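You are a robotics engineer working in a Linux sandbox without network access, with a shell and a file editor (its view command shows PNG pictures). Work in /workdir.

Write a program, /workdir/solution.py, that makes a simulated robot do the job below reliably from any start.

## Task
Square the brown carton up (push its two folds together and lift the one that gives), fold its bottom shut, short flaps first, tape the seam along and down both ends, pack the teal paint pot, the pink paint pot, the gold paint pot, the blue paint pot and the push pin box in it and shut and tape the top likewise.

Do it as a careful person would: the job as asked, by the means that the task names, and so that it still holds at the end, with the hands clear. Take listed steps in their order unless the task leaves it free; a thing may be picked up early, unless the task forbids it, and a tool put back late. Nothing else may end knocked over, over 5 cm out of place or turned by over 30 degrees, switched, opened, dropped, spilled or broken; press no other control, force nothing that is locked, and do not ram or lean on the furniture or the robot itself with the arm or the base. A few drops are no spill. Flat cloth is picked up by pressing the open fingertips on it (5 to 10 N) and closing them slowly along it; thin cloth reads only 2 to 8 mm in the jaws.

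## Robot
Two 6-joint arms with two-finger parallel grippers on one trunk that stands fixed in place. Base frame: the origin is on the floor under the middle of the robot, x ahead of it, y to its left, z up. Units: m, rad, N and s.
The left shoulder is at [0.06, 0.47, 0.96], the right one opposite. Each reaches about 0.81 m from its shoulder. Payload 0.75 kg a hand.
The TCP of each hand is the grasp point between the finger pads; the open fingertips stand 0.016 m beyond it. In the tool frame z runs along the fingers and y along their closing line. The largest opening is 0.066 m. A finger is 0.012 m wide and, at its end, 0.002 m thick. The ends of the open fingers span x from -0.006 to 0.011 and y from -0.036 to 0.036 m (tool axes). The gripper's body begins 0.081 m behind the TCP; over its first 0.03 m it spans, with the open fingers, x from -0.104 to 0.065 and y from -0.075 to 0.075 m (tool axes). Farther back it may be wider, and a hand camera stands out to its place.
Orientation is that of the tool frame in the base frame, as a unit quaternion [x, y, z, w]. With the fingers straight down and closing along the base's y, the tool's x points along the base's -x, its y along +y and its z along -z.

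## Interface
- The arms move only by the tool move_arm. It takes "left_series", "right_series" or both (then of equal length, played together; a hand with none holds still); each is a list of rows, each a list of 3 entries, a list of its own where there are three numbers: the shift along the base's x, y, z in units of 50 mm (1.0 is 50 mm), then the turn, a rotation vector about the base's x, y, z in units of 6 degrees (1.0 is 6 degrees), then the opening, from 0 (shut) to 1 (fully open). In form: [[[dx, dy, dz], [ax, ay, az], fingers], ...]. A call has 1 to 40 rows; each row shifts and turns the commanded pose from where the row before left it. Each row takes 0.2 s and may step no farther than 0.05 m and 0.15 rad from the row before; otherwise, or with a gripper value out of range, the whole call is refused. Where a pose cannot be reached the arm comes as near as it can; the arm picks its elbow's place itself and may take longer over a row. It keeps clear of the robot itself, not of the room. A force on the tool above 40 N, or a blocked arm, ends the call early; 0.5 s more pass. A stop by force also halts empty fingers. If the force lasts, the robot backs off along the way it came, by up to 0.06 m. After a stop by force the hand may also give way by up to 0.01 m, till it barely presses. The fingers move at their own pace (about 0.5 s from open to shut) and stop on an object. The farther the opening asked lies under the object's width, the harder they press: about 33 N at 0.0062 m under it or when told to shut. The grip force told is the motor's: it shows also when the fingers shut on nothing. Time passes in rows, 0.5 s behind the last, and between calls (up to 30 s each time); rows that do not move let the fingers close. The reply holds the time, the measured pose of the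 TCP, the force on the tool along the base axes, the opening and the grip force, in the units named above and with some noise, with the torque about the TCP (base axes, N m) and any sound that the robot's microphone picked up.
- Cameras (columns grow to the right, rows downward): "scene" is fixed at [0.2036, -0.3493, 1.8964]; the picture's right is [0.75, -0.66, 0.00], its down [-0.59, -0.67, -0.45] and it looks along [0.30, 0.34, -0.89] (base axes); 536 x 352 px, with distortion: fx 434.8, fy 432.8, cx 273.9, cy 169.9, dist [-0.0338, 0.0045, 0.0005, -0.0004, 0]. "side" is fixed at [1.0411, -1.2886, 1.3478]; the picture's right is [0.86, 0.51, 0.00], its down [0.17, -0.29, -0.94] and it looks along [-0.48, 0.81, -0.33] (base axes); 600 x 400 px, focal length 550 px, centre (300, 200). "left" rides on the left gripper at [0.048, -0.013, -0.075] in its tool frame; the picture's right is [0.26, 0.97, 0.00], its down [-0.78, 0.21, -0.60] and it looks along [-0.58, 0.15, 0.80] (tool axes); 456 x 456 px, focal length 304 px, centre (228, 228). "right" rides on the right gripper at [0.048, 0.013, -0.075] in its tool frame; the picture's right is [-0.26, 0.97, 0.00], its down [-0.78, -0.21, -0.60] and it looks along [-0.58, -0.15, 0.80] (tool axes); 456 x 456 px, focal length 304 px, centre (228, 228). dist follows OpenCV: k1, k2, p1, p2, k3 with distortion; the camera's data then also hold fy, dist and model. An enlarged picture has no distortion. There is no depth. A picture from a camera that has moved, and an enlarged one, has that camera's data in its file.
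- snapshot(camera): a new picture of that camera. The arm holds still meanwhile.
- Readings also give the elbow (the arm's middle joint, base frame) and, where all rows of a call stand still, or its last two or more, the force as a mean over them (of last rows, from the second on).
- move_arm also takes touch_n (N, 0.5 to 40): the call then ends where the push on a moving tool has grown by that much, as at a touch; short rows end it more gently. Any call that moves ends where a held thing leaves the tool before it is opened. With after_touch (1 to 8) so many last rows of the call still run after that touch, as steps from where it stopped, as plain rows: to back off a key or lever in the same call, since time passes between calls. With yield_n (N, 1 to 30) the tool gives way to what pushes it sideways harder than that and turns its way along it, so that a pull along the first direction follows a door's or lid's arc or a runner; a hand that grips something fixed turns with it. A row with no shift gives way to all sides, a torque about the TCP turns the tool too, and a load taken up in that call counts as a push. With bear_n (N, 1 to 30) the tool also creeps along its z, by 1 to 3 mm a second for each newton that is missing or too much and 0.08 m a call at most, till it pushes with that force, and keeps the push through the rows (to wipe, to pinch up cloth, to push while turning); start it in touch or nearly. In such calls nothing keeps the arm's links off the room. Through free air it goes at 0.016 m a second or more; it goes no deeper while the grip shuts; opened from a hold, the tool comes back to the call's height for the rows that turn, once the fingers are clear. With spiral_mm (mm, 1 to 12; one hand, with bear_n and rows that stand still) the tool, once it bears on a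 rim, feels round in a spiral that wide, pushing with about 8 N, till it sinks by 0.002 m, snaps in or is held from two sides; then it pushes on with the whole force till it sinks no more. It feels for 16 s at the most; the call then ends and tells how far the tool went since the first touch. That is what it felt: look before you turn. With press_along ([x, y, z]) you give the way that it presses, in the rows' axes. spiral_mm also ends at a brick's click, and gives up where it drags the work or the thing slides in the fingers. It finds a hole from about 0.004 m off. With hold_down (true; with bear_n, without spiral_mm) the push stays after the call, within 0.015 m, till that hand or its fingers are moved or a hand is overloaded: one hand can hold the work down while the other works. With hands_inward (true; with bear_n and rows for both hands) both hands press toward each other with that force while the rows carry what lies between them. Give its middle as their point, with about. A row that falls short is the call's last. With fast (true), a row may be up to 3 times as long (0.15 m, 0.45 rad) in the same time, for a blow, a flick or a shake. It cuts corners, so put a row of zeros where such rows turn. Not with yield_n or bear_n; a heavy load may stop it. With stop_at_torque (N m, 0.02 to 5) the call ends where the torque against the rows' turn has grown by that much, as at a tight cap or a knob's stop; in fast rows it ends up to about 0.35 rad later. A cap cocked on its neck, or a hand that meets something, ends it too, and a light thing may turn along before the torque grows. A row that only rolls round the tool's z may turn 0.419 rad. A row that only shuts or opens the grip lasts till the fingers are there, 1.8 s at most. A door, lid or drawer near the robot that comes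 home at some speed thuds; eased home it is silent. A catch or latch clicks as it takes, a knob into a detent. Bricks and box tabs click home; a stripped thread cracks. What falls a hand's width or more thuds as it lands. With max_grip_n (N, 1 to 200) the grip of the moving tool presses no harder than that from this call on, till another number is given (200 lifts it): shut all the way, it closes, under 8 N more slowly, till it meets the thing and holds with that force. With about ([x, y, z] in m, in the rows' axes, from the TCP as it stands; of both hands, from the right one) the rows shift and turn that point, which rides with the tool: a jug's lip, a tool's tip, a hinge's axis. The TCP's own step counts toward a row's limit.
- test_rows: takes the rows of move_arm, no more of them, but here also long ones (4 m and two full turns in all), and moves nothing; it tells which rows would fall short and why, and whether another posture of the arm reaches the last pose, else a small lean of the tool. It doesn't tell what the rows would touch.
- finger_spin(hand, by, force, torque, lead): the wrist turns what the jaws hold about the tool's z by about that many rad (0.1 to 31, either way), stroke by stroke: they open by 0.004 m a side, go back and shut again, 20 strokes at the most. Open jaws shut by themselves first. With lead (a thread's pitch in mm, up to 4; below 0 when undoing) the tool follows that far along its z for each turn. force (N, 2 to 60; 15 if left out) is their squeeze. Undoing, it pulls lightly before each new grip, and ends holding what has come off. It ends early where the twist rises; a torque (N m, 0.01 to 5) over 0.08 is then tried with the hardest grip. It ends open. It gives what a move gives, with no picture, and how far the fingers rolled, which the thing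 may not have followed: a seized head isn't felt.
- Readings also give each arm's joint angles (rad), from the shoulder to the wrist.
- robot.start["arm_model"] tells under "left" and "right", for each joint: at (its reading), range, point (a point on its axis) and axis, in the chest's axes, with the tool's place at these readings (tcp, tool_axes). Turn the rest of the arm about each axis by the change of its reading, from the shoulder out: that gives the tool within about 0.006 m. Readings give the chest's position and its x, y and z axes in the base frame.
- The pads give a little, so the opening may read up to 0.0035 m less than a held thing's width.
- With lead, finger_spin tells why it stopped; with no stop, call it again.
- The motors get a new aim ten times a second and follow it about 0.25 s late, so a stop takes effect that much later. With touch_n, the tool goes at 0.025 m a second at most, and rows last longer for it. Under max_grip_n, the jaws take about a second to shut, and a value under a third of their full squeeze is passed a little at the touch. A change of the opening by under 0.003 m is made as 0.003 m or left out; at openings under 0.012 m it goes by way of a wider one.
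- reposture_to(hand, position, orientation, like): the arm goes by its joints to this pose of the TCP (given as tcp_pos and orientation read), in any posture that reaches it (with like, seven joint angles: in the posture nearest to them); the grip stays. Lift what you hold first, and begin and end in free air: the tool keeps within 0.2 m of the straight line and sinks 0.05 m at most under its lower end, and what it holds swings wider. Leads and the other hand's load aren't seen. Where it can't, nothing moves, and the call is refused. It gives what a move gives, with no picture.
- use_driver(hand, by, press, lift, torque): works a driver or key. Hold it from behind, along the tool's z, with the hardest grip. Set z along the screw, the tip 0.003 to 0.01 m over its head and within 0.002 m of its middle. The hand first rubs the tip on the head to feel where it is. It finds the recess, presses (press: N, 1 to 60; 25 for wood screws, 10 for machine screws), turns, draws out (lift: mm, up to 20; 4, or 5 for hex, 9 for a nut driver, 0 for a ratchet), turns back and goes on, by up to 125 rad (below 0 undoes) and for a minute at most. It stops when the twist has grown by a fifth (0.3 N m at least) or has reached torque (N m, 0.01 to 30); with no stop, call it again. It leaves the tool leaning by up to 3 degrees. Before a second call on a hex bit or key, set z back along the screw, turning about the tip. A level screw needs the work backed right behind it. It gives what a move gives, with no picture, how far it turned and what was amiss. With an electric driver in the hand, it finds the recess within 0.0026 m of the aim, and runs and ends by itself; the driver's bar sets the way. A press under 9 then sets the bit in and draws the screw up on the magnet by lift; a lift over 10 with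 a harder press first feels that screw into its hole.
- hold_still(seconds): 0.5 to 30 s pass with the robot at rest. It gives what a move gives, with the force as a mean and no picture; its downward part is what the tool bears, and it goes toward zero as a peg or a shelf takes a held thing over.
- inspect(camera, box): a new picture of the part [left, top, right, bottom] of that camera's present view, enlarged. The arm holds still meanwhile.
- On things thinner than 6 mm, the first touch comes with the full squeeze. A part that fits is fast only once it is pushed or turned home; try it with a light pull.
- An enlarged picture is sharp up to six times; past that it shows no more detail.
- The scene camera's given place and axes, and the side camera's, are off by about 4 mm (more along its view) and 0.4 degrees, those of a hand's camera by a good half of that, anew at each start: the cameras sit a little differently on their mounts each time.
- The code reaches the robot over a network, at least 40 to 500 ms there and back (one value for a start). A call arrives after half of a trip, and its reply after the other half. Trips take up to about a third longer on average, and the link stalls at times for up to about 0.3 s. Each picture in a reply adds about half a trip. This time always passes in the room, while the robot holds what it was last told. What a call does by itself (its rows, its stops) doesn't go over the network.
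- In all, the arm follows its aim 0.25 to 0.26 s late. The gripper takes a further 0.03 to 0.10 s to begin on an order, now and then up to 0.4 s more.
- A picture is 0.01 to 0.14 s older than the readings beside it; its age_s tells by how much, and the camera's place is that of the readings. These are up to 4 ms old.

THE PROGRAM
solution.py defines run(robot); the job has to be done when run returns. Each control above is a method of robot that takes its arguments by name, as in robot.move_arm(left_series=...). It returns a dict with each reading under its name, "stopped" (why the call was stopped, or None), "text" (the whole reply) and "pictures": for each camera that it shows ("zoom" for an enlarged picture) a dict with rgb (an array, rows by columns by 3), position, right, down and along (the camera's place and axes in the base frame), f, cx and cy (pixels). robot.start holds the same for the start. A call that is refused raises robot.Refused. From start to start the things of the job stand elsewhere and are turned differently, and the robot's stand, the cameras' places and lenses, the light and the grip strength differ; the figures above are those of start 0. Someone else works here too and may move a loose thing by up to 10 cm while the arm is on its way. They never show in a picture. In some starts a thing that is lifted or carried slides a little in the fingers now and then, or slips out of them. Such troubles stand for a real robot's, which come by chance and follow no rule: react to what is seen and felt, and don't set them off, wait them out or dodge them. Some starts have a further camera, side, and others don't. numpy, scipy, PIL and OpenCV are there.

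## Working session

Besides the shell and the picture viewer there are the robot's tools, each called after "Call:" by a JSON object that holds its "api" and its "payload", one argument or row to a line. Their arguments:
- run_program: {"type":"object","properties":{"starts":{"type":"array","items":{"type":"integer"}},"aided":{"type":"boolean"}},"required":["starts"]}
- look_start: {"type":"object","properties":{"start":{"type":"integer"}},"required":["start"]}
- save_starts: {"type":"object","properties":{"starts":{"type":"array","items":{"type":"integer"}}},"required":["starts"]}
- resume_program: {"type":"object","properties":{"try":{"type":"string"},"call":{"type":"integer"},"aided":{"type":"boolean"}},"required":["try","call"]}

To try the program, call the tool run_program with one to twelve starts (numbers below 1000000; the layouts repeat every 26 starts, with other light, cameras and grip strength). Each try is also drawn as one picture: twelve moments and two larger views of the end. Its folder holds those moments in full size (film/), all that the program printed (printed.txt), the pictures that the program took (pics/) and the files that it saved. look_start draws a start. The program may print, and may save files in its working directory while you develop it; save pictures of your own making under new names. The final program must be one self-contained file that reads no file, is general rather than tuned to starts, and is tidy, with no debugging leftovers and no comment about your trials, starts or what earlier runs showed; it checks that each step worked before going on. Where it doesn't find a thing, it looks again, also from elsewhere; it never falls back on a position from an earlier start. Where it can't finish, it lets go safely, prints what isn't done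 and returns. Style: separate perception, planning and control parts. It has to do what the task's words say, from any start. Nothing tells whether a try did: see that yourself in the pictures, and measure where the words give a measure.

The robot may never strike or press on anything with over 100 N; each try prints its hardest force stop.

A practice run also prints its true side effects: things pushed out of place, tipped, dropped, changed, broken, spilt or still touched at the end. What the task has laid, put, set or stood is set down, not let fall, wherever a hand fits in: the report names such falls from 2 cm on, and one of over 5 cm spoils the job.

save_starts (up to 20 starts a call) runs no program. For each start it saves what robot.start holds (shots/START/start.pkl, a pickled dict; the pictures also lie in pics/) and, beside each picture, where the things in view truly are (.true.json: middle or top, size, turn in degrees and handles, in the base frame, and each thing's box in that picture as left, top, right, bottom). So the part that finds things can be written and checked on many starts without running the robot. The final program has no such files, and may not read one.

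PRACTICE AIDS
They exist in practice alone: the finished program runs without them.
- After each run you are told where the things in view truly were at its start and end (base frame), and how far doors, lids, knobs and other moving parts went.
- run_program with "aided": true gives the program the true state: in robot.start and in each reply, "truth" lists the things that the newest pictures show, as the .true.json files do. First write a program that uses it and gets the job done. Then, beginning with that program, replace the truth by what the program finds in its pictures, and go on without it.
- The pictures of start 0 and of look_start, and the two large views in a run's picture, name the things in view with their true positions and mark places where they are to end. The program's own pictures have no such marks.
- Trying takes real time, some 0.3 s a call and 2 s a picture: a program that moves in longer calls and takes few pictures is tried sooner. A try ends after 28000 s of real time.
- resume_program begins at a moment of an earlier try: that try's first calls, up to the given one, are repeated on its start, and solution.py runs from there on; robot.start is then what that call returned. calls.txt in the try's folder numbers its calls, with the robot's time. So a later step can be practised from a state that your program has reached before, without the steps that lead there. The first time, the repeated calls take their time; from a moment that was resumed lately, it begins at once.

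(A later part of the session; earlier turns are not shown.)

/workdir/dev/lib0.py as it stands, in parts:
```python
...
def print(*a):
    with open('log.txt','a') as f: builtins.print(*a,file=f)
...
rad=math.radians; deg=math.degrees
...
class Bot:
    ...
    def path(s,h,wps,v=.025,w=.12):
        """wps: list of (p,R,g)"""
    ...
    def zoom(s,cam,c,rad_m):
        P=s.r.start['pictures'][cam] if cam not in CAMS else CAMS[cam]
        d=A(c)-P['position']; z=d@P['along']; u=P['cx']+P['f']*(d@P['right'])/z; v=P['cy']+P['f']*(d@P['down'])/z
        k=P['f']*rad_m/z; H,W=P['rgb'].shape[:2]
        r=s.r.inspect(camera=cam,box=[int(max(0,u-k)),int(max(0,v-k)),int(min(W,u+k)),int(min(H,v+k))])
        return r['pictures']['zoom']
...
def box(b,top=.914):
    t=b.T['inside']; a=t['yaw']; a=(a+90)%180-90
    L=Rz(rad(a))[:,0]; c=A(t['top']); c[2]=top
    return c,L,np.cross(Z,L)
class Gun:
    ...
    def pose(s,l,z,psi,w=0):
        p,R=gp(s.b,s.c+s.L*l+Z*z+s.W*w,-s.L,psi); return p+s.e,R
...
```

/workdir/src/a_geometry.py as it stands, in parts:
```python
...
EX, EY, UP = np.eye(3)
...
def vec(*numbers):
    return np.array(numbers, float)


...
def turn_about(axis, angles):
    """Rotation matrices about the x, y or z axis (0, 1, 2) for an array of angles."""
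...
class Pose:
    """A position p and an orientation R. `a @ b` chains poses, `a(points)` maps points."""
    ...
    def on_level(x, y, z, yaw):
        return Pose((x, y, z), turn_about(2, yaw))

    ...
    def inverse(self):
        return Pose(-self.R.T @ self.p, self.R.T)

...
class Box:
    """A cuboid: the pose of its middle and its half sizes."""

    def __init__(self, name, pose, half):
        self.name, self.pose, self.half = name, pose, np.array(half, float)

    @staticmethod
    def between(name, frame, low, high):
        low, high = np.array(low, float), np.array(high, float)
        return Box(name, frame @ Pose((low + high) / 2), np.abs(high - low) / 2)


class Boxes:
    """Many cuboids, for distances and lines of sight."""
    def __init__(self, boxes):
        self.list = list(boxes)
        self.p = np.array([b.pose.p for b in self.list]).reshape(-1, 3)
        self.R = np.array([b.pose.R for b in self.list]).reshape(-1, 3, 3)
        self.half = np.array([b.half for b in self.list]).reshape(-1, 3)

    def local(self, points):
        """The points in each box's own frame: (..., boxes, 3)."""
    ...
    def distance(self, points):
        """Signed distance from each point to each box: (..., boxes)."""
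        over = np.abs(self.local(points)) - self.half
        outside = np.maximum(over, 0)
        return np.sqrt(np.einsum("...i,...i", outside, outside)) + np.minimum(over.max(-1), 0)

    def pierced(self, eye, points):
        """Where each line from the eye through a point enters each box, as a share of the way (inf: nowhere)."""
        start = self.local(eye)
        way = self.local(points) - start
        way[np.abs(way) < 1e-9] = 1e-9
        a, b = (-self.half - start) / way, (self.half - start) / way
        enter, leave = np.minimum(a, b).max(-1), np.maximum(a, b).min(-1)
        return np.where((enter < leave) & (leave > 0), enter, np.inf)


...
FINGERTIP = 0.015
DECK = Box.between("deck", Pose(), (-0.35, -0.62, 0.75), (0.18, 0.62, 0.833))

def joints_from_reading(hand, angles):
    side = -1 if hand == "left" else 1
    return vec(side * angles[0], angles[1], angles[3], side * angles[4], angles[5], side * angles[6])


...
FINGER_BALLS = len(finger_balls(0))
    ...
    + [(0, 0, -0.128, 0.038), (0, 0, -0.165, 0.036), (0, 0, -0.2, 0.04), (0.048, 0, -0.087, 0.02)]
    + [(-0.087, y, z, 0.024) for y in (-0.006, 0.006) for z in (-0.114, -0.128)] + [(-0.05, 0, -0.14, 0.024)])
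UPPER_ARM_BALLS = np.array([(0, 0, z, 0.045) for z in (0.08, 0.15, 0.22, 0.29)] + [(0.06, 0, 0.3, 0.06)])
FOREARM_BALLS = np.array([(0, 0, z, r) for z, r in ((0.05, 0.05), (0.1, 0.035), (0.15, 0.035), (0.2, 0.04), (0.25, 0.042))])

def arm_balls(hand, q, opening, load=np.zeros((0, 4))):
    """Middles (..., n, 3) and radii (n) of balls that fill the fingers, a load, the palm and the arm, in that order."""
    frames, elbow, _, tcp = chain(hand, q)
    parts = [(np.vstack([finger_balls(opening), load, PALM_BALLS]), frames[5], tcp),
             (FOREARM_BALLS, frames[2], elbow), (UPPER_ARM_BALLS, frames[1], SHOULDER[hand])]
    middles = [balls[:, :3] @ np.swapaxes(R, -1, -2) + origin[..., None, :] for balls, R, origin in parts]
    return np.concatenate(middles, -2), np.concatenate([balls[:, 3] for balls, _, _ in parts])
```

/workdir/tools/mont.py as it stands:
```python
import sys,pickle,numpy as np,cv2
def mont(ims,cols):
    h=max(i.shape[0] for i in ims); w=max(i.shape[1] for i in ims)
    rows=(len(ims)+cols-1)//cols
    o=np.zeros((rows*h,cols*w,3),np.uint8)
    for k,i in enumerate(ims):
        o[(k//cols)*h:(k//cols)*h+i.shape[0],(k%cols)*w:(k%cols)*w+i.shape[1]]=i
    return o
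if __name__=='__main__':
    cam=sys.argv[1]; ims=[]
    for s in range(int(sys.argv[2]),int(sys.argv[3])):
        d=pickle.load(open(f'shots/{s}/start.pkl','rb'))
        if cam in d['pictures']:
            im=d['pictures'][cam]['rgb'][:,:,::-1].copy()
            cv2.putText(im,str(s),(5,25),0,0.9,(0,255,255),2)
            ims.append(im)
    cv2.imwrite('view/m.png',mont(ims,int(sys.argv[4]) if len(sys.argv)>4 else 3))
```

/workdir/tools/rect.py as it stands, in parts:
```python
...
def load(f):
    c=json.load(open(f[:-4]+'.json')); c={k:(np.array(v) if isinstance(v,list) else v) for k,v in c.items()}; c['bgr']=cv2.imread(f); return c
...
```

View /workdir/view/m.png

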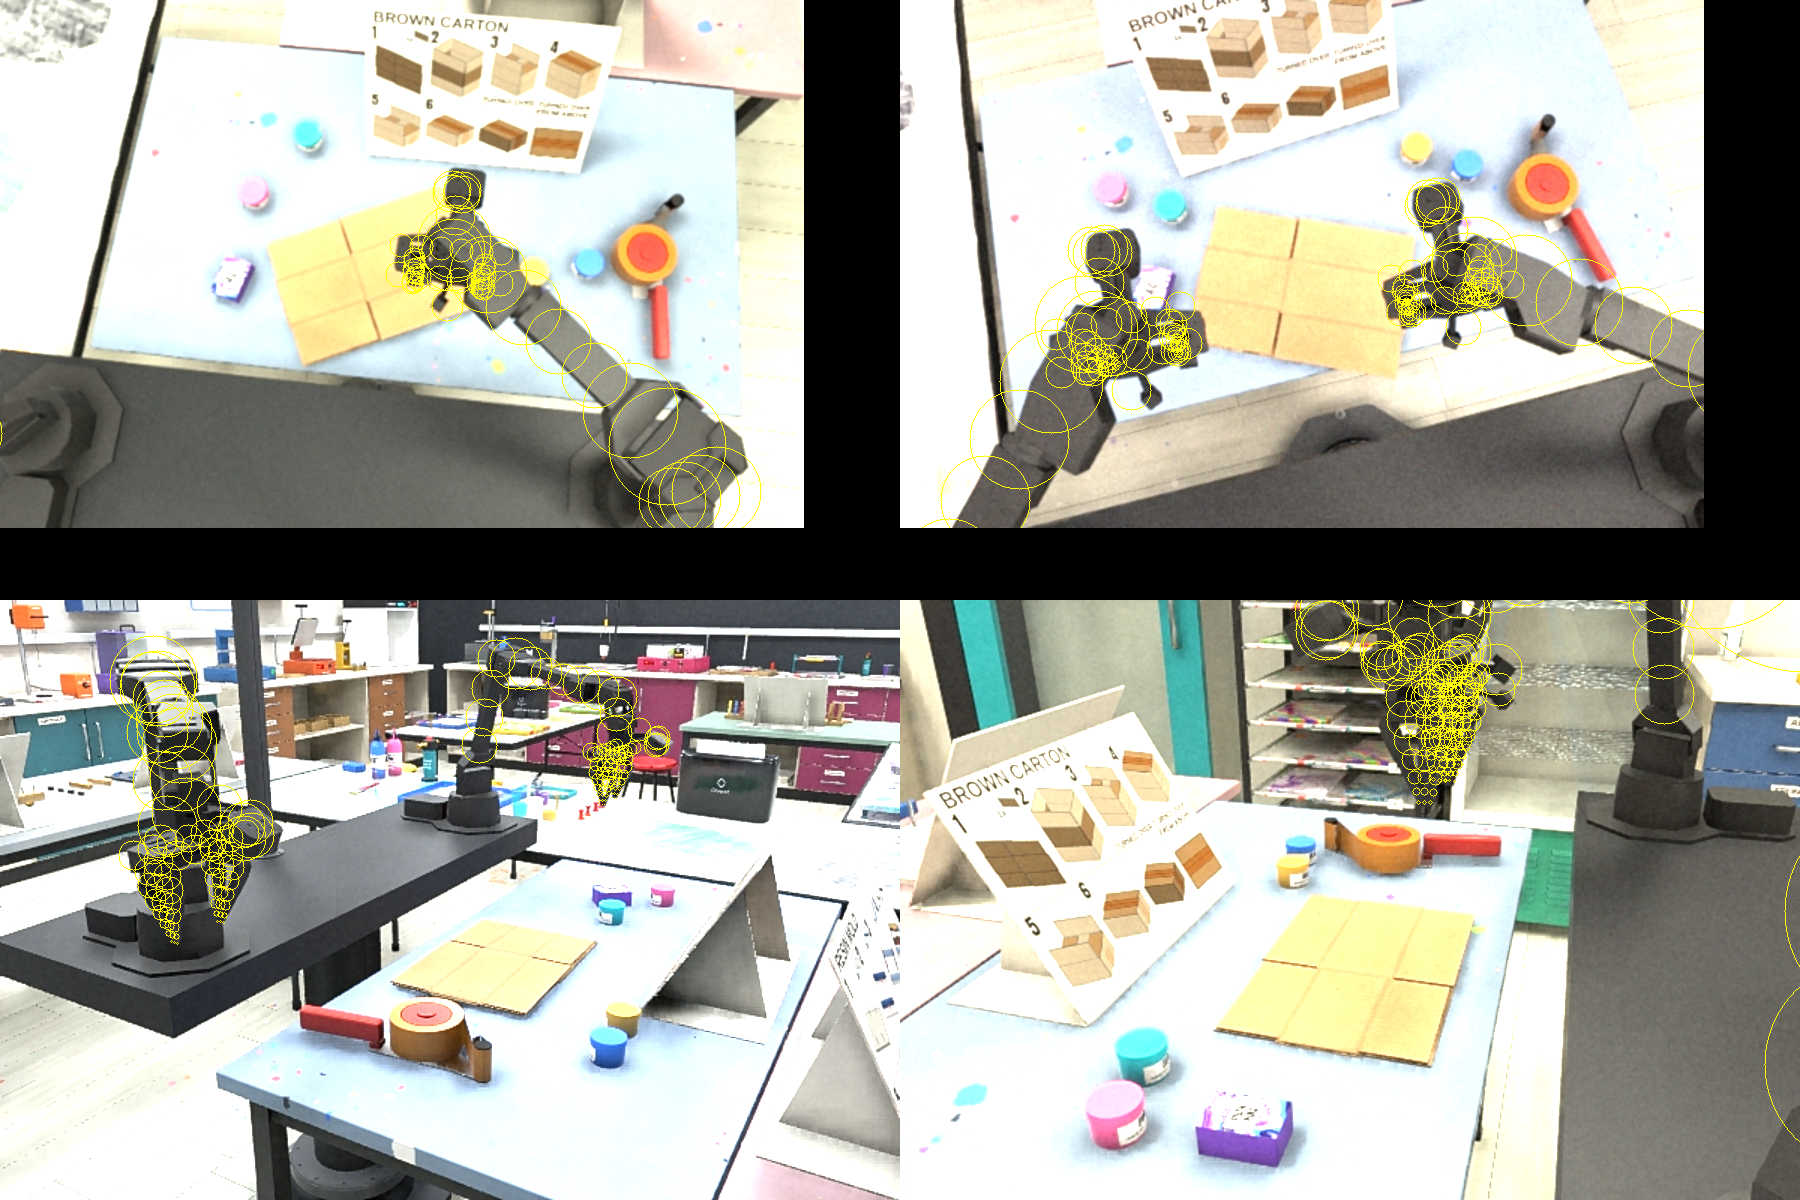

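```bash
cd /workdir && python3 - <<'EOF'
import json,glob,pickle
T={}
for s in (14,15,16,17,18,19,20,21):
  for f in glob.glob(f'shots/{s}/pics/*.true.json'):
    for t in json.load(open(f))['things']: T[t['name']]=t
for n,t in sorted(T.items()):
    if 'carton' in n: print({k:v for k,v in t.items() if k not in('box','moves','shut_open')})
print()
T={}
for x in pickle.load(open('runs/066_start20/calls.pkl','rb'))[-25:]:
    for t in x[1].get('truth',[]): T[t['name']]=t
for n,t in sorted(T.items()):
    if 'carton' in n: print({k:v for k,v in t.items() if k not in('box','moves','shut_open')})
EOF
python3 - <<'EOF'
import cv2,glob
import sys; sys.path.insert(0,'/workdir/tools')
from mont import mont
f=['/workdir/shots/%d/pics/000_%s.png'%(s,c) for s,c in ((13,'right'),(7,'right'),(3,'left'),(10,'right'),(4,'right'),(2,'right'))]
cv2.imwrite('/workdir/view/m.png',mont([cv2.imread(x) for x in f],3))
EOF
```

```text
{'name': 'brown carton', 'centre': [0.43, 0.025, 0.742], 'size': [0.21, 0.096, 0.004], 'yaw': -90.0, 'tilt': 0, 'foot_top_z': [0.74, 0.743]}
{'name': 'brown carton back bottom flap', 'centre': [0.344, -0.125, 0.751], 'handles': [[0.314, -0.159, 0.751]], 'axis': [0.0, -1.0, 0.0], 'pivot': [0.382, -0.125, 0.751], 'now': 0.0}
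{'name': 'brown carton back top flap', 'centre': [0.516, -0.125, 0.751], 'handles': [[0.546, -0.125, 0.751]], 'axis': [0.0, 1.0, 0.0], 'pivot': [0.478, -0.125, 0.751], 'now': 0.0}
{'name': 'brown carton back wall', 'centre': [0.43, -0.125, 0.751], 'axis': [-1.0, 0.0, 0.0], 'pivot': [0.43, -0.23, 0.749], 'now': 178.0}
{'name': 'brown carton front bottom flap', 'centre': [0.344, 0.025, 0.742], 'handles': [[0.314, 0.059, 0.742]], 'axis': [0.0, 1.0, 0.0], 'pivot': [0.382, 0.025, 0.742], 'now': 0.0}
{'name': 'brown carton front top flap', 'centre': [0.516, 0.025, 0.742], 'handles': [[0.546, 0.025, 0.742]], 'axis': [0.0, -1.0, 0.0], 'pivot': [0.478, 0.025, 0.742], 'now': 0.0}
{'name': 'brown carton inside', 'top': [0.388, 0.025, 0.818], 'size': [0.198, 0.138], 'yaw': -90.0}
{'name': 'brown carton left bottom flap', 'centre': [0.348, 0.055, 0.748], 'handles': [[0.318, 0.031, 0.749]], 'axis': [0.0, -1.0, 0.03], 'pivot': [0.386, 0.055, 0.748], 'now': 0.0}
{'name': 'brown carton left top flap', 'centre': [0.512, 0.055, 0.748], 'handles': [[0.542, 0.055, 0.748]], 'axis': [0.0, 1.0, -0.03], 'pivot': [0.474, 0.055, 0.748], 'now': 0.0}
{'name': 'brown carton left wall', 'centre': [0.43, 0.055, 0.748], 'axis': [-1.0, 0.0, 0.0], 'pivot': [0.43, -0.02, 0.749], 'now': 2.0}
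{'name': 'brown carton right bottom flap', 'centre': [0.348, -0.155, 0.744], 'handles': [[0.318, -0.131, 0.744]], 'axis': [0.0, 1.0, -0.03], 'pivot': [0.386, -0.155, 0.744], 'now': -0.0}
{'name': 'brown carton right top flap', 'centre': [0.512, -0.155, 0.744], 'handles': [[0.542, -0.155, 0.744]], 'axis': [0.0, -1.0, 0.03], 'pivot': [0.474, -0.155, 0.744], 'now': -0.0}
{'name': 'brown carton right wall', 'centre': [0.43, -0.155, 0.744], 'axis': [-1.0, 0.0, 0.0], 'pivot': [0.43, -0.08, 0.743], 'now': 2.0}

{'name': 'brown carton', 'centre': [0.395, -0.108, 0.864], 'size': [0.21, 0.096, 0.004], 'yaw': -33.0, 'tilt': 90, 'foot_top_z': [0.816, 0.912]}
{'name': 'brown carton back bottom flap', 'centre': [0.463, -0.014, 0.912], 'handles': [[0.475, -0.058, 0.912]], 'axis': [0.84, -0.54, 0.0], 'pivot': [0.483, 0.018, 0.912], 'now': 90.1}
{'name': 'brown carton back top flap', 'centre': [0.483, 0.017, 0.778], 'handles': [[0.483, 0.017, 0.748]], 'axis': [-0.84, 0.54, 0.0], 'pivot': [0.483, 0.018, 0.816], 'now': 1.1}
{'name': 'brown carton back wall', 'centre': [0.483, 0.018, 0.864], 'axis': [0.0, 0.0, 1.0], 'pivot': [0.571, -0.04, 0.864], 'now': 92.5}
{'name': 'brown carton front bottom flap', 'centre': [0.416, -0.076, 0.912], 'handles': [[0.403, -0.032, 0.912]], 'axis': [-0.84, 0.54, 0.0], 'pivot': [0.395, -0.108, 0.912], 'now': 90.2}
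{'name': 'brown carton inside', 'top': [0.437, -0.043, 0.906], 'size': [0.198, 0.138], 'yaw': -33.0}
{'name': 'brown carton left bottom flap', 'centre': [0.381, -0.009, 0.908], 'handles': [[0.419, -0.007, 0.908]], 'axis': [0.58, 0.82, 0.0], 'pivot': [0.349, 0.013, 0.908], 'now': 89.9}
{'name': 'brown carton left top flap', 'centre': [0.349, 0.013, 0.782], 'handles': [[0.349, 0.013, 0.752]], 'axis': [-0.58, -0.82, 0.0], 'pivot': [0.349, 0.013, 0.82], 'now': -0.5}
{'name': 'brown carton left wall', 'centre': [0.349, 0.013, 0.864], 'axis': [0.0, 0.0, 1.0], 'pivot': [0.394, 0.073, 0.864], 'now': 87.5}
{'name': 'brown carton right bottom flap', 'centre': [0.498, -0.081, 0.908], 'handles': [[0.46, -0.083, 0.908]], 'axis': [-0.58, -0.82, 0.0], 'pivot': [0.529, -0.103, 0.908], 'now': 89.9}
{'name': 'brown carton right wall', 'centre': [0.529, -0.103, 0.864], 'axis': [0.0, 0.0, 1.0], 'pivot': [0.484, -0.163, 0.864], 'now': 87.5}
```

View /workdir/view/m.png

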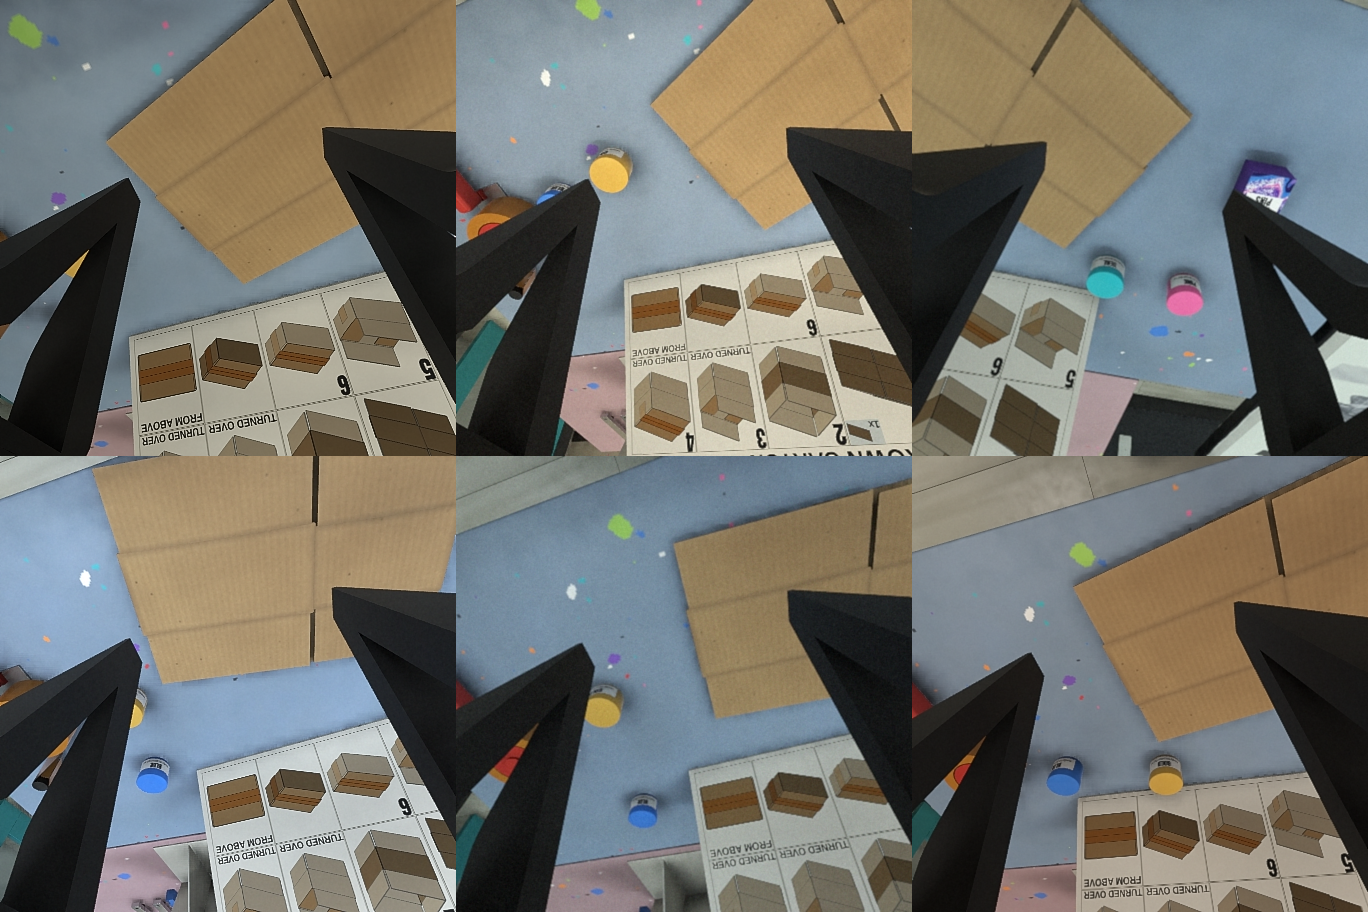

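```bash
cd /workdir && cat > /tmp/t2.py <<'EOF'
import sys,pickle,json,glob,collections
exec(open('/workdir/src/a_geometry.py').read())
np.set_printoptions(precision=2,suppress=True,linewidth=200)
S=collections.defaultdict(list); M=collections.Counter()
for s in range(32):
    st=pickle.load(open(f'shots/{s}/start.pkl','rb')); T={}
    for f in glob.glob(f'shots/{s}/pics/*.true.json'):
        for t in json.load(open(f))['things']: T[t['name']]=t
    for cam,P in st['pictures'].items():
        M[cam,P.get('model'),P['rgb'].shape]+=1
        if cam=='side': continue
        if cam!='scene': M[cam,'f',round(P['f'],-1)]+=1
        vis={t['name'] for t in json.load(open(f'shots/{s}/pics/000_{cam}.true.json'))['things']}
        def col(p,k=1):
            d=np.array(p)-P['position']; z=d@P['along']; u=int(P['cx']+P['f']*(d@P['right'])/z); v=int(P['cy']+P['f']*(d@P['down'])/z)
            if z<0 or not(3<u<P['rgb'].shape[1]-3 and 3<v<P['rgb'].shape[0]-3): return None
            c=np.median(P['rgb'][v-k:v+k+1,u-k:u+k+1].reshape(-1,3),0)
            return c if c.max()>60 else None
        if cam!='scene': 
            names=[n for n in vis if 'flap' in n and 'back' in n or 'left top' in n]
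        else: names=[n for n in vis if 'pot' in n or 'back bottom' in n or 'left top' in n or 'gun' in n]
        for n in names:
            t=T[n]; p=np.array(t['centre'])
            if 'pot' in n: p[2]=.78
            if 'gun' in n:
                G=Pose.on_level(*p,rad(t['yaw'])); 
                for k,l in (('red',(.039,.01,.029)),('roll',(.039,.052,.027))):
                    c=col(G(l),0)
                    if c is not None: S[k].append(c)
                continue
            c=col(p)
            if c is not None: S[('carton '+cam) if 'carton' in n else n].append(c)
        if cam=='scene' and 'brown carton' in T:
            c=col(np.array(T['brown carton']['centre'])+[.16,0,0],3)
            if c is not None: S['table'].append(c)
print(M)
for k,v in S.items():
    v=np.array(v,'uint8'); h=cv2.cvtColor(v[None].astype('float32')/255,cv2.COLOR_RGB2HSV)[0]
    if k=='red': h[:,0]=(h[:,0]+180)%360-180
    print(k,len(v),'H',np.percentile(h[:,0],[0,10,50,90,100]),'S',np.percentile(h[:,1],[0,10,50,90,100]),'V',np.percentile(h[:,2],[0,10,50,90,100]))
EOF
python3 /tmp/t2.py; python3 -c "
import json,glob
for f in sorted(glob.glob('/workdir/runs/066*/pics/*zoom.json'))[-2:]+sorted(glob.glob('/workdir/runs/066*/pics/*scene.json'))[-1:]: print(open(f).read()[:600].replace('\n','').replace('  ',''))"
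```

```text
Counter({('scene', 'radial', (352, 536, 3)): 32, ('right', None, (456, 456, 3)): 32, ('right', 'f', 300.0): 32, ('left', None, (456, 456, 3)): 32, ('left', 'f', 300.0): 32, ('side', None, (400, 600, 3)): 32})
teal paint pot 32 H [176.52 178.89 180.93 186.33 190.4 ] S [0.64 0.67 0.69 0.73 0.77] V [0.64 0.66 0.74 0.8  0.85]
red 11 H [-5.92 -0.72  4.07  4.84  5.  ] S [0.43 0.45 0.67 0.74 0.77] V [0.63 0.64 0.68 0.73 0.73]
roll 11 H [ 4.   12.69 23.44 30.   30.5 ] S [0.28 0.32 0.69 0.74 1.  ] V [0.48 0.55 0.66 0.74 0.78]
blue paint pot 32 H [212.09 213.79 215.29 216.3  218.57] S [0.61 0.62 0.67 0.7  0.72] V [0.67 0.73 0.81 0.87 0.93]
pink paint pot 28 H [322.91 327.98 336.13 340.31 341.19] S [0.46 0.49 0.53 0.55 0.58] V [0.82 0.88 0.95 1.   1.  ]
carton scene 45 H [29.66 31.73 34.15 37.45 75.  ] S [0.06 0.36 0.44 0.48 0.52] V [0.27 0.57 0.64 0.68 0.76]
gold paint pot 32 H [36.08 38.51 40.76 43.3  44.48] S [0.52 0.56 0.62 0.66 0.68] V [0.73 0.75 0.81 0.87 0.93]
table 26 H [196.36 206.33 209.21 215.21 222.  ] S [0.07 0.12 0.19 0.27 0.34] V [0.56 0.58 0.65 0.71 0.77]
carton right 48 H [31.3  33.38 35.01 36.46 38.57] S [0.35 0.38 0.44 0.47 0.49] V [0.28 0.54 0.64 0.78 0.81]
carton left 10 H [32.31 32.62 34.74 38.63 42.69] S [0.33 0.34 0.42 0.45 0.48] V [0.6  0.61 0.62 0.66 0.69]
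{"position": [0.2096, 0.782, 1.2451], "right": [-0.9628, -0.2702, 0.0], "down": [-0.1154, 0.4112, -0.9042], "along": [0.2443, -0.8706, -0.427], "f": 1709.6, "cx": 156.7, "cy": 193.3, "age_s": 0.025}
{"position": [0.2689, 0.0697, 1.8007], "right": [-0.3986, -0.9171, 0.0], "down": [-0.8911, 0.3873, -0.2366], "along": [0.217, -0.0943, -0.9716], "f": 782.3, "cx": 245.3, "cy": 115.2, "age_s": 0.023}
{"position": [0.2689, 0.0697, 1.8007], "right": [-0.3986, -0.9171, 0.0], "down": [-0.8911, 0.3873, -0.2366], "along": [0.217, -0.0943, -0.9716], "f": 355.3, "cx": 273.9, "cy": 169.9, "fy": 353.7, "dist": [-0.0338, 0.0045, 0.0005, -0.0004, 0], "model": "radial", "age_s": 0.034}
```

```bash
cd /workdir && python3 - <<'EOF'
s=open('src/a_geometry.py').read()
s=s.replace('''    """A cuboid: the pose of its middle and its half sizes."""

    def __init__(self, name, pose, half):
        self.name, self.pose, self.half = name, pose, np.array(half, float)

    @staticmethod
    def between(name, frame, low, high):
        low, high = np.array(low, float), np.array(high, float)
        return Box(name, frame @ Pose((low + high) / 2), np.abs(high - low) / 2)
''','''    """A cuboid, or the drum round its z axis: the pose of its middle, its half sizes and its colour's name."""

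    def __init__(self, name, pose, half, colour=None, drum=False):
        self.name, self.pose, self.half, self.colour, self.drum = name, pose, np.array(half, float), colour, drum

    @staticmethod
    def between(name, frame, low, high, colour=None, drum=False):
        low, high = np.array(low, float), np.array(high, float)
        return Box(name, Pose(frame((low + high) / 2), frame.R), np.abs(high - low) / 2, colour, drum)
''')
s=s.replace('''        self.half = np.array([b.half for b in self.list]).reshape(-1, 3)
''','''        self.half = np.array([b.half for b in self.list]).reshape(-1, 3)
        self.drum = np.array([b.drum for b in self.list], bool)
''')
s=s.replace('''        over = np.abs(self.local(points)) - self.half
        outside''','''        over = np.abs(self.local(points))
        over[..., self.drum, 0] = np.hypot(over[..., self.drum, 0], over[..., self.drum, 1])
        over[..., self.drum, 1] = -1
        over -= self.half
        outside''')
s=s.replace('''        enter, leave = np.minimum(a, b).max(-1), np.maximum(a, b).min(-1)
''','''        enter, leave = np.minimum(a, b), np.maximum(a, b)
        from_axis, flat = start[self.drum, :2], way[..., self.drum, :2]
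        middle = -(from_axis * flat).sum(-1) / (flat ** 2).sum(-1)
        spare = self.half[self.drum, 0] ** 2 - ((from_axis + middle[..., None] * flat) ** 2).sum(-1)
        chord = np.sqrt(np.maximum(spare, 0) / (flat ** 2).sum(-1))
        enter[..., self.drum, :2], leave[..., self.drum, :2] = (middle - chord)[..., None], (middle + chord)[..., None]
        enter, leave = enter.max(-1), leave.min(-1)
''')
s=s.replace("(-0.35, -0.62, 0.75), (0.18, 0.62, 0.833)","(-0.35, -0.8, 0.75), (0.18, 0.8, 0.833)")
s=s.replace("[(-0.087, y, z, 0.024) for y in (-0.006, 0.006) for z in (-0.114, -0.128)]","[(-0.088, y, z, 0.026) for y in (-0.007, 0.007) for z in (-0.114, -0.128)]")
s=s.replace("[(0.06, 0, 0.3, 0.06)]","[(0.06, 0, 0.3, 0.065)]").replace("(0.2, 0.04), (0.25, 0.042)","(0.2, 0.046), (0.25, 0.048)")
open('src/a_geometry.py','w').write(s)
EOF
cat > src/b_things.py <<'EOF'


# ======================================================================================
# The things of the job
# ======================================================================================

BOARD = 0.0034                      # thickness of the card
HALF_LENGTH, HALF_WIDTH = 0.105, 0.075
LONG_HINGE, SHORT_HINGE = 0.048, 0.044
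FLAP, SLOT = 0.076, 0.003
WALLS = ("front", "right", "back", "left")
LONG_WALLS, SHORT_WALLS = ("front", "back"), ("left", "right")


class Carton:
    """Four walls and eight flaps. Its frame lies in its middle, x along the long walls, z from bottom to top.

    `corner` is the angle between the front and the left wall; a flap's angle is 0 in line with its wall
    and a right angle when shut. Flaps are named (wall, end), with end -1 for the bottom and +1 for the top.
    """

    def __init__(self, pose, corner, flaps=None):
        self.pose, self.corner = pose, corner
        self.flaps = dict(flaps or {(wall, end): 0.0 for wall in WALLS for end in (-1, 1)})

    def changed(self, pose=None, corner=None, flaps=None):
        return Carton(pose or self.pose, self.corner if corner is None else corner, {**self.flaps, **(flaps or {})})

    def wall_frame(self, wall):
        """In the middle of a wall's inner face: x along it, y inward, z toward the top."""
        slant = vec(math.cos(self.corner), math.sin(self.corner), 0)
        middle, heading = {"front": (-slant * HALF_WIDTH, 0), "back": (slant * HALF_WIDTH, np.pi),
                           "right": (EX * HALF_LENGTH, self.corner),
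                           "left": (-EX * HALF_LENGTH, self.corner + np.pi)}[wall]
        return self.pose @ Pose.on_level(*middle, heading)

    def flap_frame(self, wall, end, angle=None):
        """In the middle of a flap's hinge: x along the hinge, y toward its inner face, `end` * z along the flap."""
        angle = self.flaps[wall, end] if angle is None else angle
        hinge = LONG_HINGE if wall in LONG_WALLS else SHORT_HINGE
        return self.wall_frame(wall) @ Pose((0, -BOARD / 2, end * hinge), turn_about(0, -end * angle))

    def boxes(self):
        out = []
        for wall in WALLS:
            half, hinge = (HALF_LENGTH, LONG_HINGE) if wall in LONG_WALLS else (HALF_WIDTH, SHORT_HINGE)
            out.append(Box.between(wall, self.wall_frame(wall), (-half, -BOARD, -hinge), (half, 0, hinge), "card"))
            for end in (-1, 1):
                out.append(Box.between((wall, end), self.flap_frame(wall, end), (SLOT - half, -BOARD / 2, 0),
                                       (half - SLOT, BOARD / 2, end * FLAP), "card"))
        return out


def flat_carton(x, y, yaw, table, corner=rad(2)):
    """The carton lying on its front wall, whose middle is at x, y; yaw is the way from its left to its right fold."""
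    front = Pose.on_level(x, y, table + BOARD, yaw) @ Pose(R=turn_about(0, np.pi / 2) @ turn_about(1, np.pi))
    front = Pose.on_level(x, y, table + BOARD, yaw) @ Pose(R=turn_about(0, np.pi / 2))
    return Carton(front @ Pose(vec(math.cos(corner), math.sin(corner), 0) * HALF_WIDTH), corner)
EOF
cat > src/c_vision.py <<'EOF'


# ======================================================================================
# Perception: pictures, and fitting models to their edges
# ======================================================================================

COLOURS = {  # hue, how far the hue may stray, least and most saturation, least brightness
    "card": (33, 14, 0.24, 0.85, 0.10), "tape": (27, 8, 0.60, 1.0, 0.15), "red": (2, 12, 0.45, 1.0, 0.18),
    "teal": (180, 16, 0.45, 1.0, 0.25), "pink": (333, 18, 0.38, 1.0, 0.30), "gold": (40, 9, 0.50, 1.0, 0.35),
    "blue": (216, 11, 0.50, 1.0, 0.25), "purple": (268, 22, 0.35, 1.0, 0.15), "table": (210, 25, 0.07, 0.48, 0.20)}


def likeness(rgb, colour):
    """How much pixels (RGB, 0 to 1) look like a named colour, from 0 to 1."""
    hue, stray, palest, deepest, darkest = COLOURS[colour]
    hsv = cv2.cvtColor(np.float32(rgb).reshape(-1, 1, 3), cv2.COLOR_RGB2HSV).reshape(rgb.shape)
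    off = np.abs((hsv[..., 0] - hue + 180) % 360 - 180)
    margins = ((stray - off) / 6, (hsv[..., 1] - palest) / 0.08, (deepest - hsv[..., 1]) / 0.08 + (deepest == 1),
               (hsv[..., 2] - darkest) / 0.05)
    return np.clip(np.minimum.reduce(margins) + 0.5, 0, 1)


class View:
    """A picture with its camera (x right, y down, z ahead), and the balls of the robot that hide parts of it."""

    def __init__(self, picture, pose, hiding=(np.zeros((0, 3)), np.zeros(0))):
        self.rgb = cv2.GaussianBlur(np.float32(picture["rgb"]) / 255, (0, 0), 0.8)
        self.pose, self.hiding = pose, hiding
        self.focal, self.centre = picture["f"], vec(picture["cx"], picture["cy"]) - 0.5
        self.size = vec(*self.rgb.shape[1::-1])

    def project(self, points, pose=None):
        """Pixel places and depths."""
        local = (pose or self.pose).inverse()(points)
        return self.centre + self.focal * local[..., :2] / np.maximum(local[..., 2:], 1e-4), local[..., 2]

    def rays(self, pixels, pose=None):
        flat = (np.asarray(pixels, float) - self.centre) / self.focal
        return np.concatenate([flat, np.ones_like(flat[..., :1])], -1) @ (pose or self.pose).R.T

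    def at_height(self, pixels, z):
        rays = self.rays(pixels)
        return self.pose.p + rays * (z - self.pose.p[2]) / rays[..., 2:]

    def colours_at(self, pixels):
        grid = np.float32(pixels).reshape(-1, pixels.shape[-2], 2)
        found = cv2.remap(self.rgb, grid, None, cv2.INTER_LINEAR, borderMode=cv2.BORDER_REPLICATE)
        return found.reshape(pixels.shape[:-1] + (3,))

    def shows(self, points, pose=None, border=3):
        """Which points lie in the picture and are not hidden by the robot."""
        pixels, depth = self.project(points, pose)
        seen = (depth > 0.02) & np.all((pixels > border) & (pixels < self.size - 1 - border), -1)
        way, balls = self.pose.inverse().R @ np.eye(3), self.hiding[0] - self.pose.p
        way = self.rays(pixels) * depth[..., None]
        length = np.linalg.norm(way, axis=-1, keepdims=True)
        along = (way / length) @ balls.T
        aside = (balls ** 2).sum(-1) - along ** 2
        return seen & ~np.any((along > 0) & (along < length) & (aside < self.hiding[1] ** 2), -1)


def prism_edges(corners):
    """The edges of a prism of half height 1 over a polygon: their ends and the normals of the faces beside them."""
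    following = np.roll(corners, -1, 0)
    sides = np.c_[following[:, 1] - corners[:, 1], corners[:, 0] - following[:, 0], np.zeros(len(corners))]
    edges = []
    for a, b, side, before in zip(corners, following, sides, np.roll(sides, 1, 0)):
        edges += [((*a, z), (*b, z), side, UP * z) for z in (-1, 1)] + [((*a, -1), (*a, 1), side, before)]
    return np.array(edges, float).transpose(1, 0, 2)


CUBOID_EDGES = prism_edges(np.array([(1, 1), (-1, 1), (-1, -1), (1, -1)]))
DRUM_EDGES = prism_edges(np.array([(math.cos(a), math.sin(a)) for a in np.arange(32) * np.pi / 16]))


class Outline:
    """Points on the visible outlines of coloured boxes, each with the way out of its box in the picture."""

    def __init__(self, view, camera, boxes, spacing=9.0):
        found = [self.of_box(view, camera, box, spacing) + (i,) for i, box in enumerate(boxes.list) if box.colour]
        local, along = (np.vstack([f[k] for f in found]) for k in (0, 1))
        index = np.concatenate([np.full(len(f[0]), f[2]) for f in found])
        points = np.einsum("nij,nj->ni", boxes.R[index], local) + boxes.p[index]
        outward = np.cross(along, points - camera.p)
        outward *= np.sign(np.einsum("ni,ni->n", outward, points - boxes.p[index]))[:, None]
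        normal = (outward @ camera.R)[:, :2]
        normal /= np.linalg.norm(normal, axis=1, keepdims=True) + 1e-12
        pixels, depth = view.project(points, camera)
        hidden = boxes.pierced(camera.p, points)
        hidden[np.arange(len(index)), index] = np.inf
        keep = view.shows(points, camera) & ((1 - hidden.min(1)) * depth < 0.001)
        beyond = boxes.pierced(camera.p, camera.p + view.rays(pixels + 2.5 * normal, camera) * depth[:, None])
        behind, step = beyond.argmin(1), (beyond.min(1) - 1) * depth
        colours = np.array([box.colour or "" for box in boxes.list])
        inner = np.isfinite(step) & (colours[behind] == colours[index])
        faces = np.einsum("bij,bj->bi", boxes.R, np.eye(3)[boxes.half.argmin(1)])
        flush = np.abs(np.einsum("ni,ni->n", faces[behind], faces[index])) > 0.9
        keep &= ~(inner & flush & (step < 0.012))
        self.local, self.index, self.normal, self.inner = local[keep], index[keep], normal[keep], inner[keep]
        self.pixels, self.depth, self.colour = pixels[keep], depth[keep], colours[index[keep]]

    @staticmethod
    def of_box(view, camera, box, spacing):
        a, b, one, other = DRUM_EDGES if box.drum else CUBOID_EDGES
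        eye = box.pose.inverse()(camera.p) / box.half
        rim = (((eye - a) * one).sum(1) > 0) != (((eye - a) * other).sum(1) > 0)
        a, b = a[rim] * box.half, b[rim] * box.half
        step = max(spacing * np.linalg.norm(box.pose.p - camera.p) / view.focal, 0.003)
        counts = np.maximum(np.round(np.linalg.norm(b - a, axis=1) / step).astype(int), int(box.drum))
        edge = np.repeat(np.arange(len(a)), counts)
        share = (np.arange(len(edge)) - np.repeat(np.cumsum(counts) - counts, counts) + 0.5) / counts[edge]
        return a[edge] + (b - a)[edge] * share[:, None], (b - a)[edge] @ box.pose.R.T

    def points(self, boxes):
        return np.einsum("nij,nj->ni", boxes.R[self.index], self.local) + boxes.p[self.index]

    def search(self, view, reach):
        """The likeliest edge within `reach` pixels of each point: how far outward it lies, and how clear it is."""
        offsets = np.arange(-math.ceil(reach.max()) - 4, math.ceil(reach.max()) + 5)
        along = self.normal[:, ::-1] * (-1, 1)
        line = self.pixels[:, None] + offsets[:, None] * self.normal[:, None]
        profile = sum(view.colours_at(line + k * along[:, None]) for k in (-2, 0, 2)) / 3
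        like = np.zeros(profile.shape[:2])
        for colour in set(self.colour):
            like[self.colour == colour] = likeness(profile[self.colour == colour], colour)
        change = np.linalg.norm(profile[:, 2:] - profile[:, :-2], axis=-1)[:, 2:-2]
        inside, outside = like[:, :-6], like[:, 6:]
        brightness = profile.max(-1)
        fits = np.where(self.inner[:, None], inside * outside, inside * (1 - outside) * (brightness[:, 6:] > 0.13))
        clear = fits * np.minimum(change / (0.25 * brightness[:, 3:-3] + 0.02), 1 + change)
        offsets = offsets[3:-3]
        inside_picture = np.all((line[:, 3:-3] > 3) & (line[:, 3:-3] < view.size - 4), -1)
        peak = (change[:, 1:-1] >= change[:, :-2]) & (change[:, 1:-1] > change[:, 2:]) & inside_picture[:, 1:-1]
        near = np.exp(-(offsets[1:-1] / reach[:, None]) ** 2) * (np.abs(offsets[1:-1]) <= reach[:, None])
        score = peak * clear[:, 1:-1] * near
        rows, best = np.arange(len(score)), score.argmax(1) + 1
        low, top, high = (change[rows, best + k] for k in (-1, 0, 1))
        shift = np.clip(0.5 * (high - low) / (2 * top - low - high + 1e-9), -0.5, 0.5)
        return offsets[best] + shift, np.minimum(clear[rows, best], 1) * (score.max(1) > 0.05)


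class Fit:
    """The numbers of a model that make its outline lie on the edges in some views.

    `model(x)` gives the boxes and the pose of each view's camera; `spread` tells how far each number may be off.
    """

    def __init__(self, views, model, guess, spread, rounds=7):
        guess, spread = np.array(guess, float), np.array(spread, float)
        self.x, doubt = guess.copy(), np.diag(spread ** 2)
        for _ in range(rounds):
            slopes, offsets, clear, widths, inner = self.measure(views, model, spread, doubt)
            self.seen = len(offsets)
            step = np.zeros(len(guess))
            for narrowing in (1.0, 0.6, 0.35, 0.2, 0.12, 0.0):
                scale = np.maximum(widths * narrowing, 0.8)
                weight = clear * np.where(inner, 0.3, 1) / (1 + ((offsets - slopes @ step) / scale) ** 2) ** 2 / scale ** 2
                self.knowledge = slopes.T @ (slopes * weight[:, None]) / 6
                step = np.linalg.solve(self.knowledge + np.diag(spread ** -2.0),
                                       slopes.T @ (weight * offsets) / 6 + (guess - self.x) / spread ** 2)
            self.x += step
            self.doubt = np.linalg.inv(self.knowledge + np.diag(spread ** -2.0))
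            doubt = doubt * 0.3 + self.doubt
        close = (np.abs(offsets - slopes @ step) < 2) & (clear > 0.15)
        self.matched = int(close.sum())
        self.share = float(close[~inner].sum() / max((~inner).sum(), 1))

    def measure(self, views, model, spread, doubt):
        boxes, cameras = model(self.x)
        nudged = [model(self.x + nudge) for nudge in np.diag(spread * 1e-3)]
        columns = [(np.zeros((0, len(spread))), np.zeros(0), np.zeros(0), np.zeros(0), np.zeros(0, bool))]
        for k, view in enumerate(views):
            outline = Outline(view, cameras[k], boxes)
            if not len(outline.index):
                continue
            moved = np.array([view.project(outline.points(b), c[k])[0] - outline.pixels for b, c in nudged])
            slopes = np.einsum("pni,ni->np", moved, outline.normal) / (spread * 1e-3)
            widths = np.clip(np.sqrt(np.einsum("np,pq,nq->n", slopes, doubt, slopes)), 1.5, 35)
            columns.append((slopes, *outline.search(view, 2 * widths + 1), widths, outline.inner))
        return (np.concatenate(column) for column in zip(*columns))
EOF
sed -i '/turn_about(1, np.pi))$/d' src/b_things.py
cat > tools/dv.py <<'EOF'
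"""helpers for offline work with the sources"""
import sys,pickle,json,glob,time,os
sys.path.insert(0,'/workdir/tools')
from mont import mont
for f in sorted(glob.glob('/workdir/src/*.py')): exec(compile(open(f).read(),f,'exec'))
np.set_printoptions(precision=3,suppress=True,linewidth=200)
def campose(P): return Pose(P['position'],np.c_[P['right'],P['down'],P['along']])
def truths(s):
    T={}
    for f in glob.glob(f'/workdir/shots/{s}/pics/*.true.json'):
        for t in json.load(open(f))['things']: T[t['name']]=t
    return T
def drawfit(view,cam,boxes,im=None,gain=1.2):
    im=np.clip(view.rgb[...,::-1]*255*gain,0,255).astype('uint8').copy() if im is None else im
    o=Outline(view,cam,boxes)
    if len(o.index):
        off,cl=o.search(view,np.full(len(o.index),4.))
        for p,i,d,c in zip(o.pixels,o.inner,off,cl):
            cv2.circle(im,tuple(int(round(v*8)) for v in p),10,((255,128,0) if i else (0,255,0)) if abs(d)<2 and c>.15 else (0,0,255),-1,cv2.LINE_AA,3)
    return im
EOF
cat > /tmp/t3.py <<'EOF'
exec(open('/workdir/tools/dv.py').read())
ims=[]
for s,h in ((13,'right'),(7,'right'),(4,'right'),(2,'right'),(14,'right'),(11,'right')):
    st=pickle.load(open(f'/workdir/shots/{s}/start.pkl','rb')); t=truths(s)['brown carton']
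    C=flat_carton(*t['centre'][:2],rad(t['yaw']),.74); B=Boxes(C.boxes())
    if s==14:
        for b in B.list: print(b.name,b.pose.p)
    P=st['pictures'][h]; cam=campose(P); q=joints_from_reading(h,st[h+'_joint angles']); c,r=arm_balls(h,q,.066)
    tcp=Pose(st[h+'_tcp_pos'],Rotation.from_quat(st[h+'_orientation']).as_matrix())
    v=View(P,cam,(c[:FINGER_BALLS],r[:FINGER_BALLS]+.003))
    t0=time.time(); F=Fit([v],lambda x:(B,[tcp.moved(x)@tcp.inverse()@cam]),np.zeros(6),[.01]*3+[.06]*3)
    print(s,F.x[:3]*1e3,np.degrees(F.x[3:]),F.seen,F.matched,round(F.share,2),'sd',np.sqrt(np.diag(F.doubt))*1e3,round(time.time()-t0,2))
    ims.append(drawfit(v,tcp.moved(F.x)@tcp.inverse()@cam,B))
cv2.imwrite('/workdir/view/m.png',mont(ims,3))
EOF
python3 /tmp/t3.py
```

```text
13 [-4.848  4.729  1.209] [ 3.149  0.369 -3.841] 63 63 1.0 sd [ 3.059  6.272  4.075 20.964 15.484  6.025] 0.02
7 [ 1.523 -4.378 -0.522] [-2.94   0.009 -2.939] 38 38 1.0 sd [ 6.116  8.795  6.465 25.958 22.28   8.505] 0.02
4 [-3.386 -0.899 -2.307] [ 0.949  3.101 -2.289] 56 56 1.0 sd [ 5.829  6.949  7.053 23.662 23.734  5.816] 0.02
2 [ 0.406 -1.994 -3.35 ] [-0.819  3.044  0.247] 65 65 1.0 sd [ 3.837  6.945  6.024 21.463 18.965  5.908] 0.02
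front [0.43  0.025 0.742]
('front', -1) [0.516 0.025 0.742]
('front', 1) [0.344 0.025 0.742]
right [ 0.43  -0.155  0.744]
('right', -1) [ 0.512 -0.155  0.744]
('right', 1) [ 0.348 -0.155  0.744]
back [ 0.43  -0.125  0.75 ]
('back', -1) [ 0.516 -0.125  0.75 ]
('back', 1) [ 0.344 -0.125  0.75 ]
left [0.43  0.055 0.748]
('left', -1) [0.512 0.055 0.748]
('left', 1) [0.348 0.055 0.748]
14 [-3.452  2.979  2.83 ] [ 2.555  0.21  -0.942] 67 67 1.0 sd [ 4.588  5.501  5.03  17.391 19.433  5.602] 0.02
11 [ 1.895  2.515 -0.246] [ 0.811 -0.791 -2.846] 50 50 1.0 sd [ 8.751  6.735  9.656 23.826 26.448  6.792] 0.02
```

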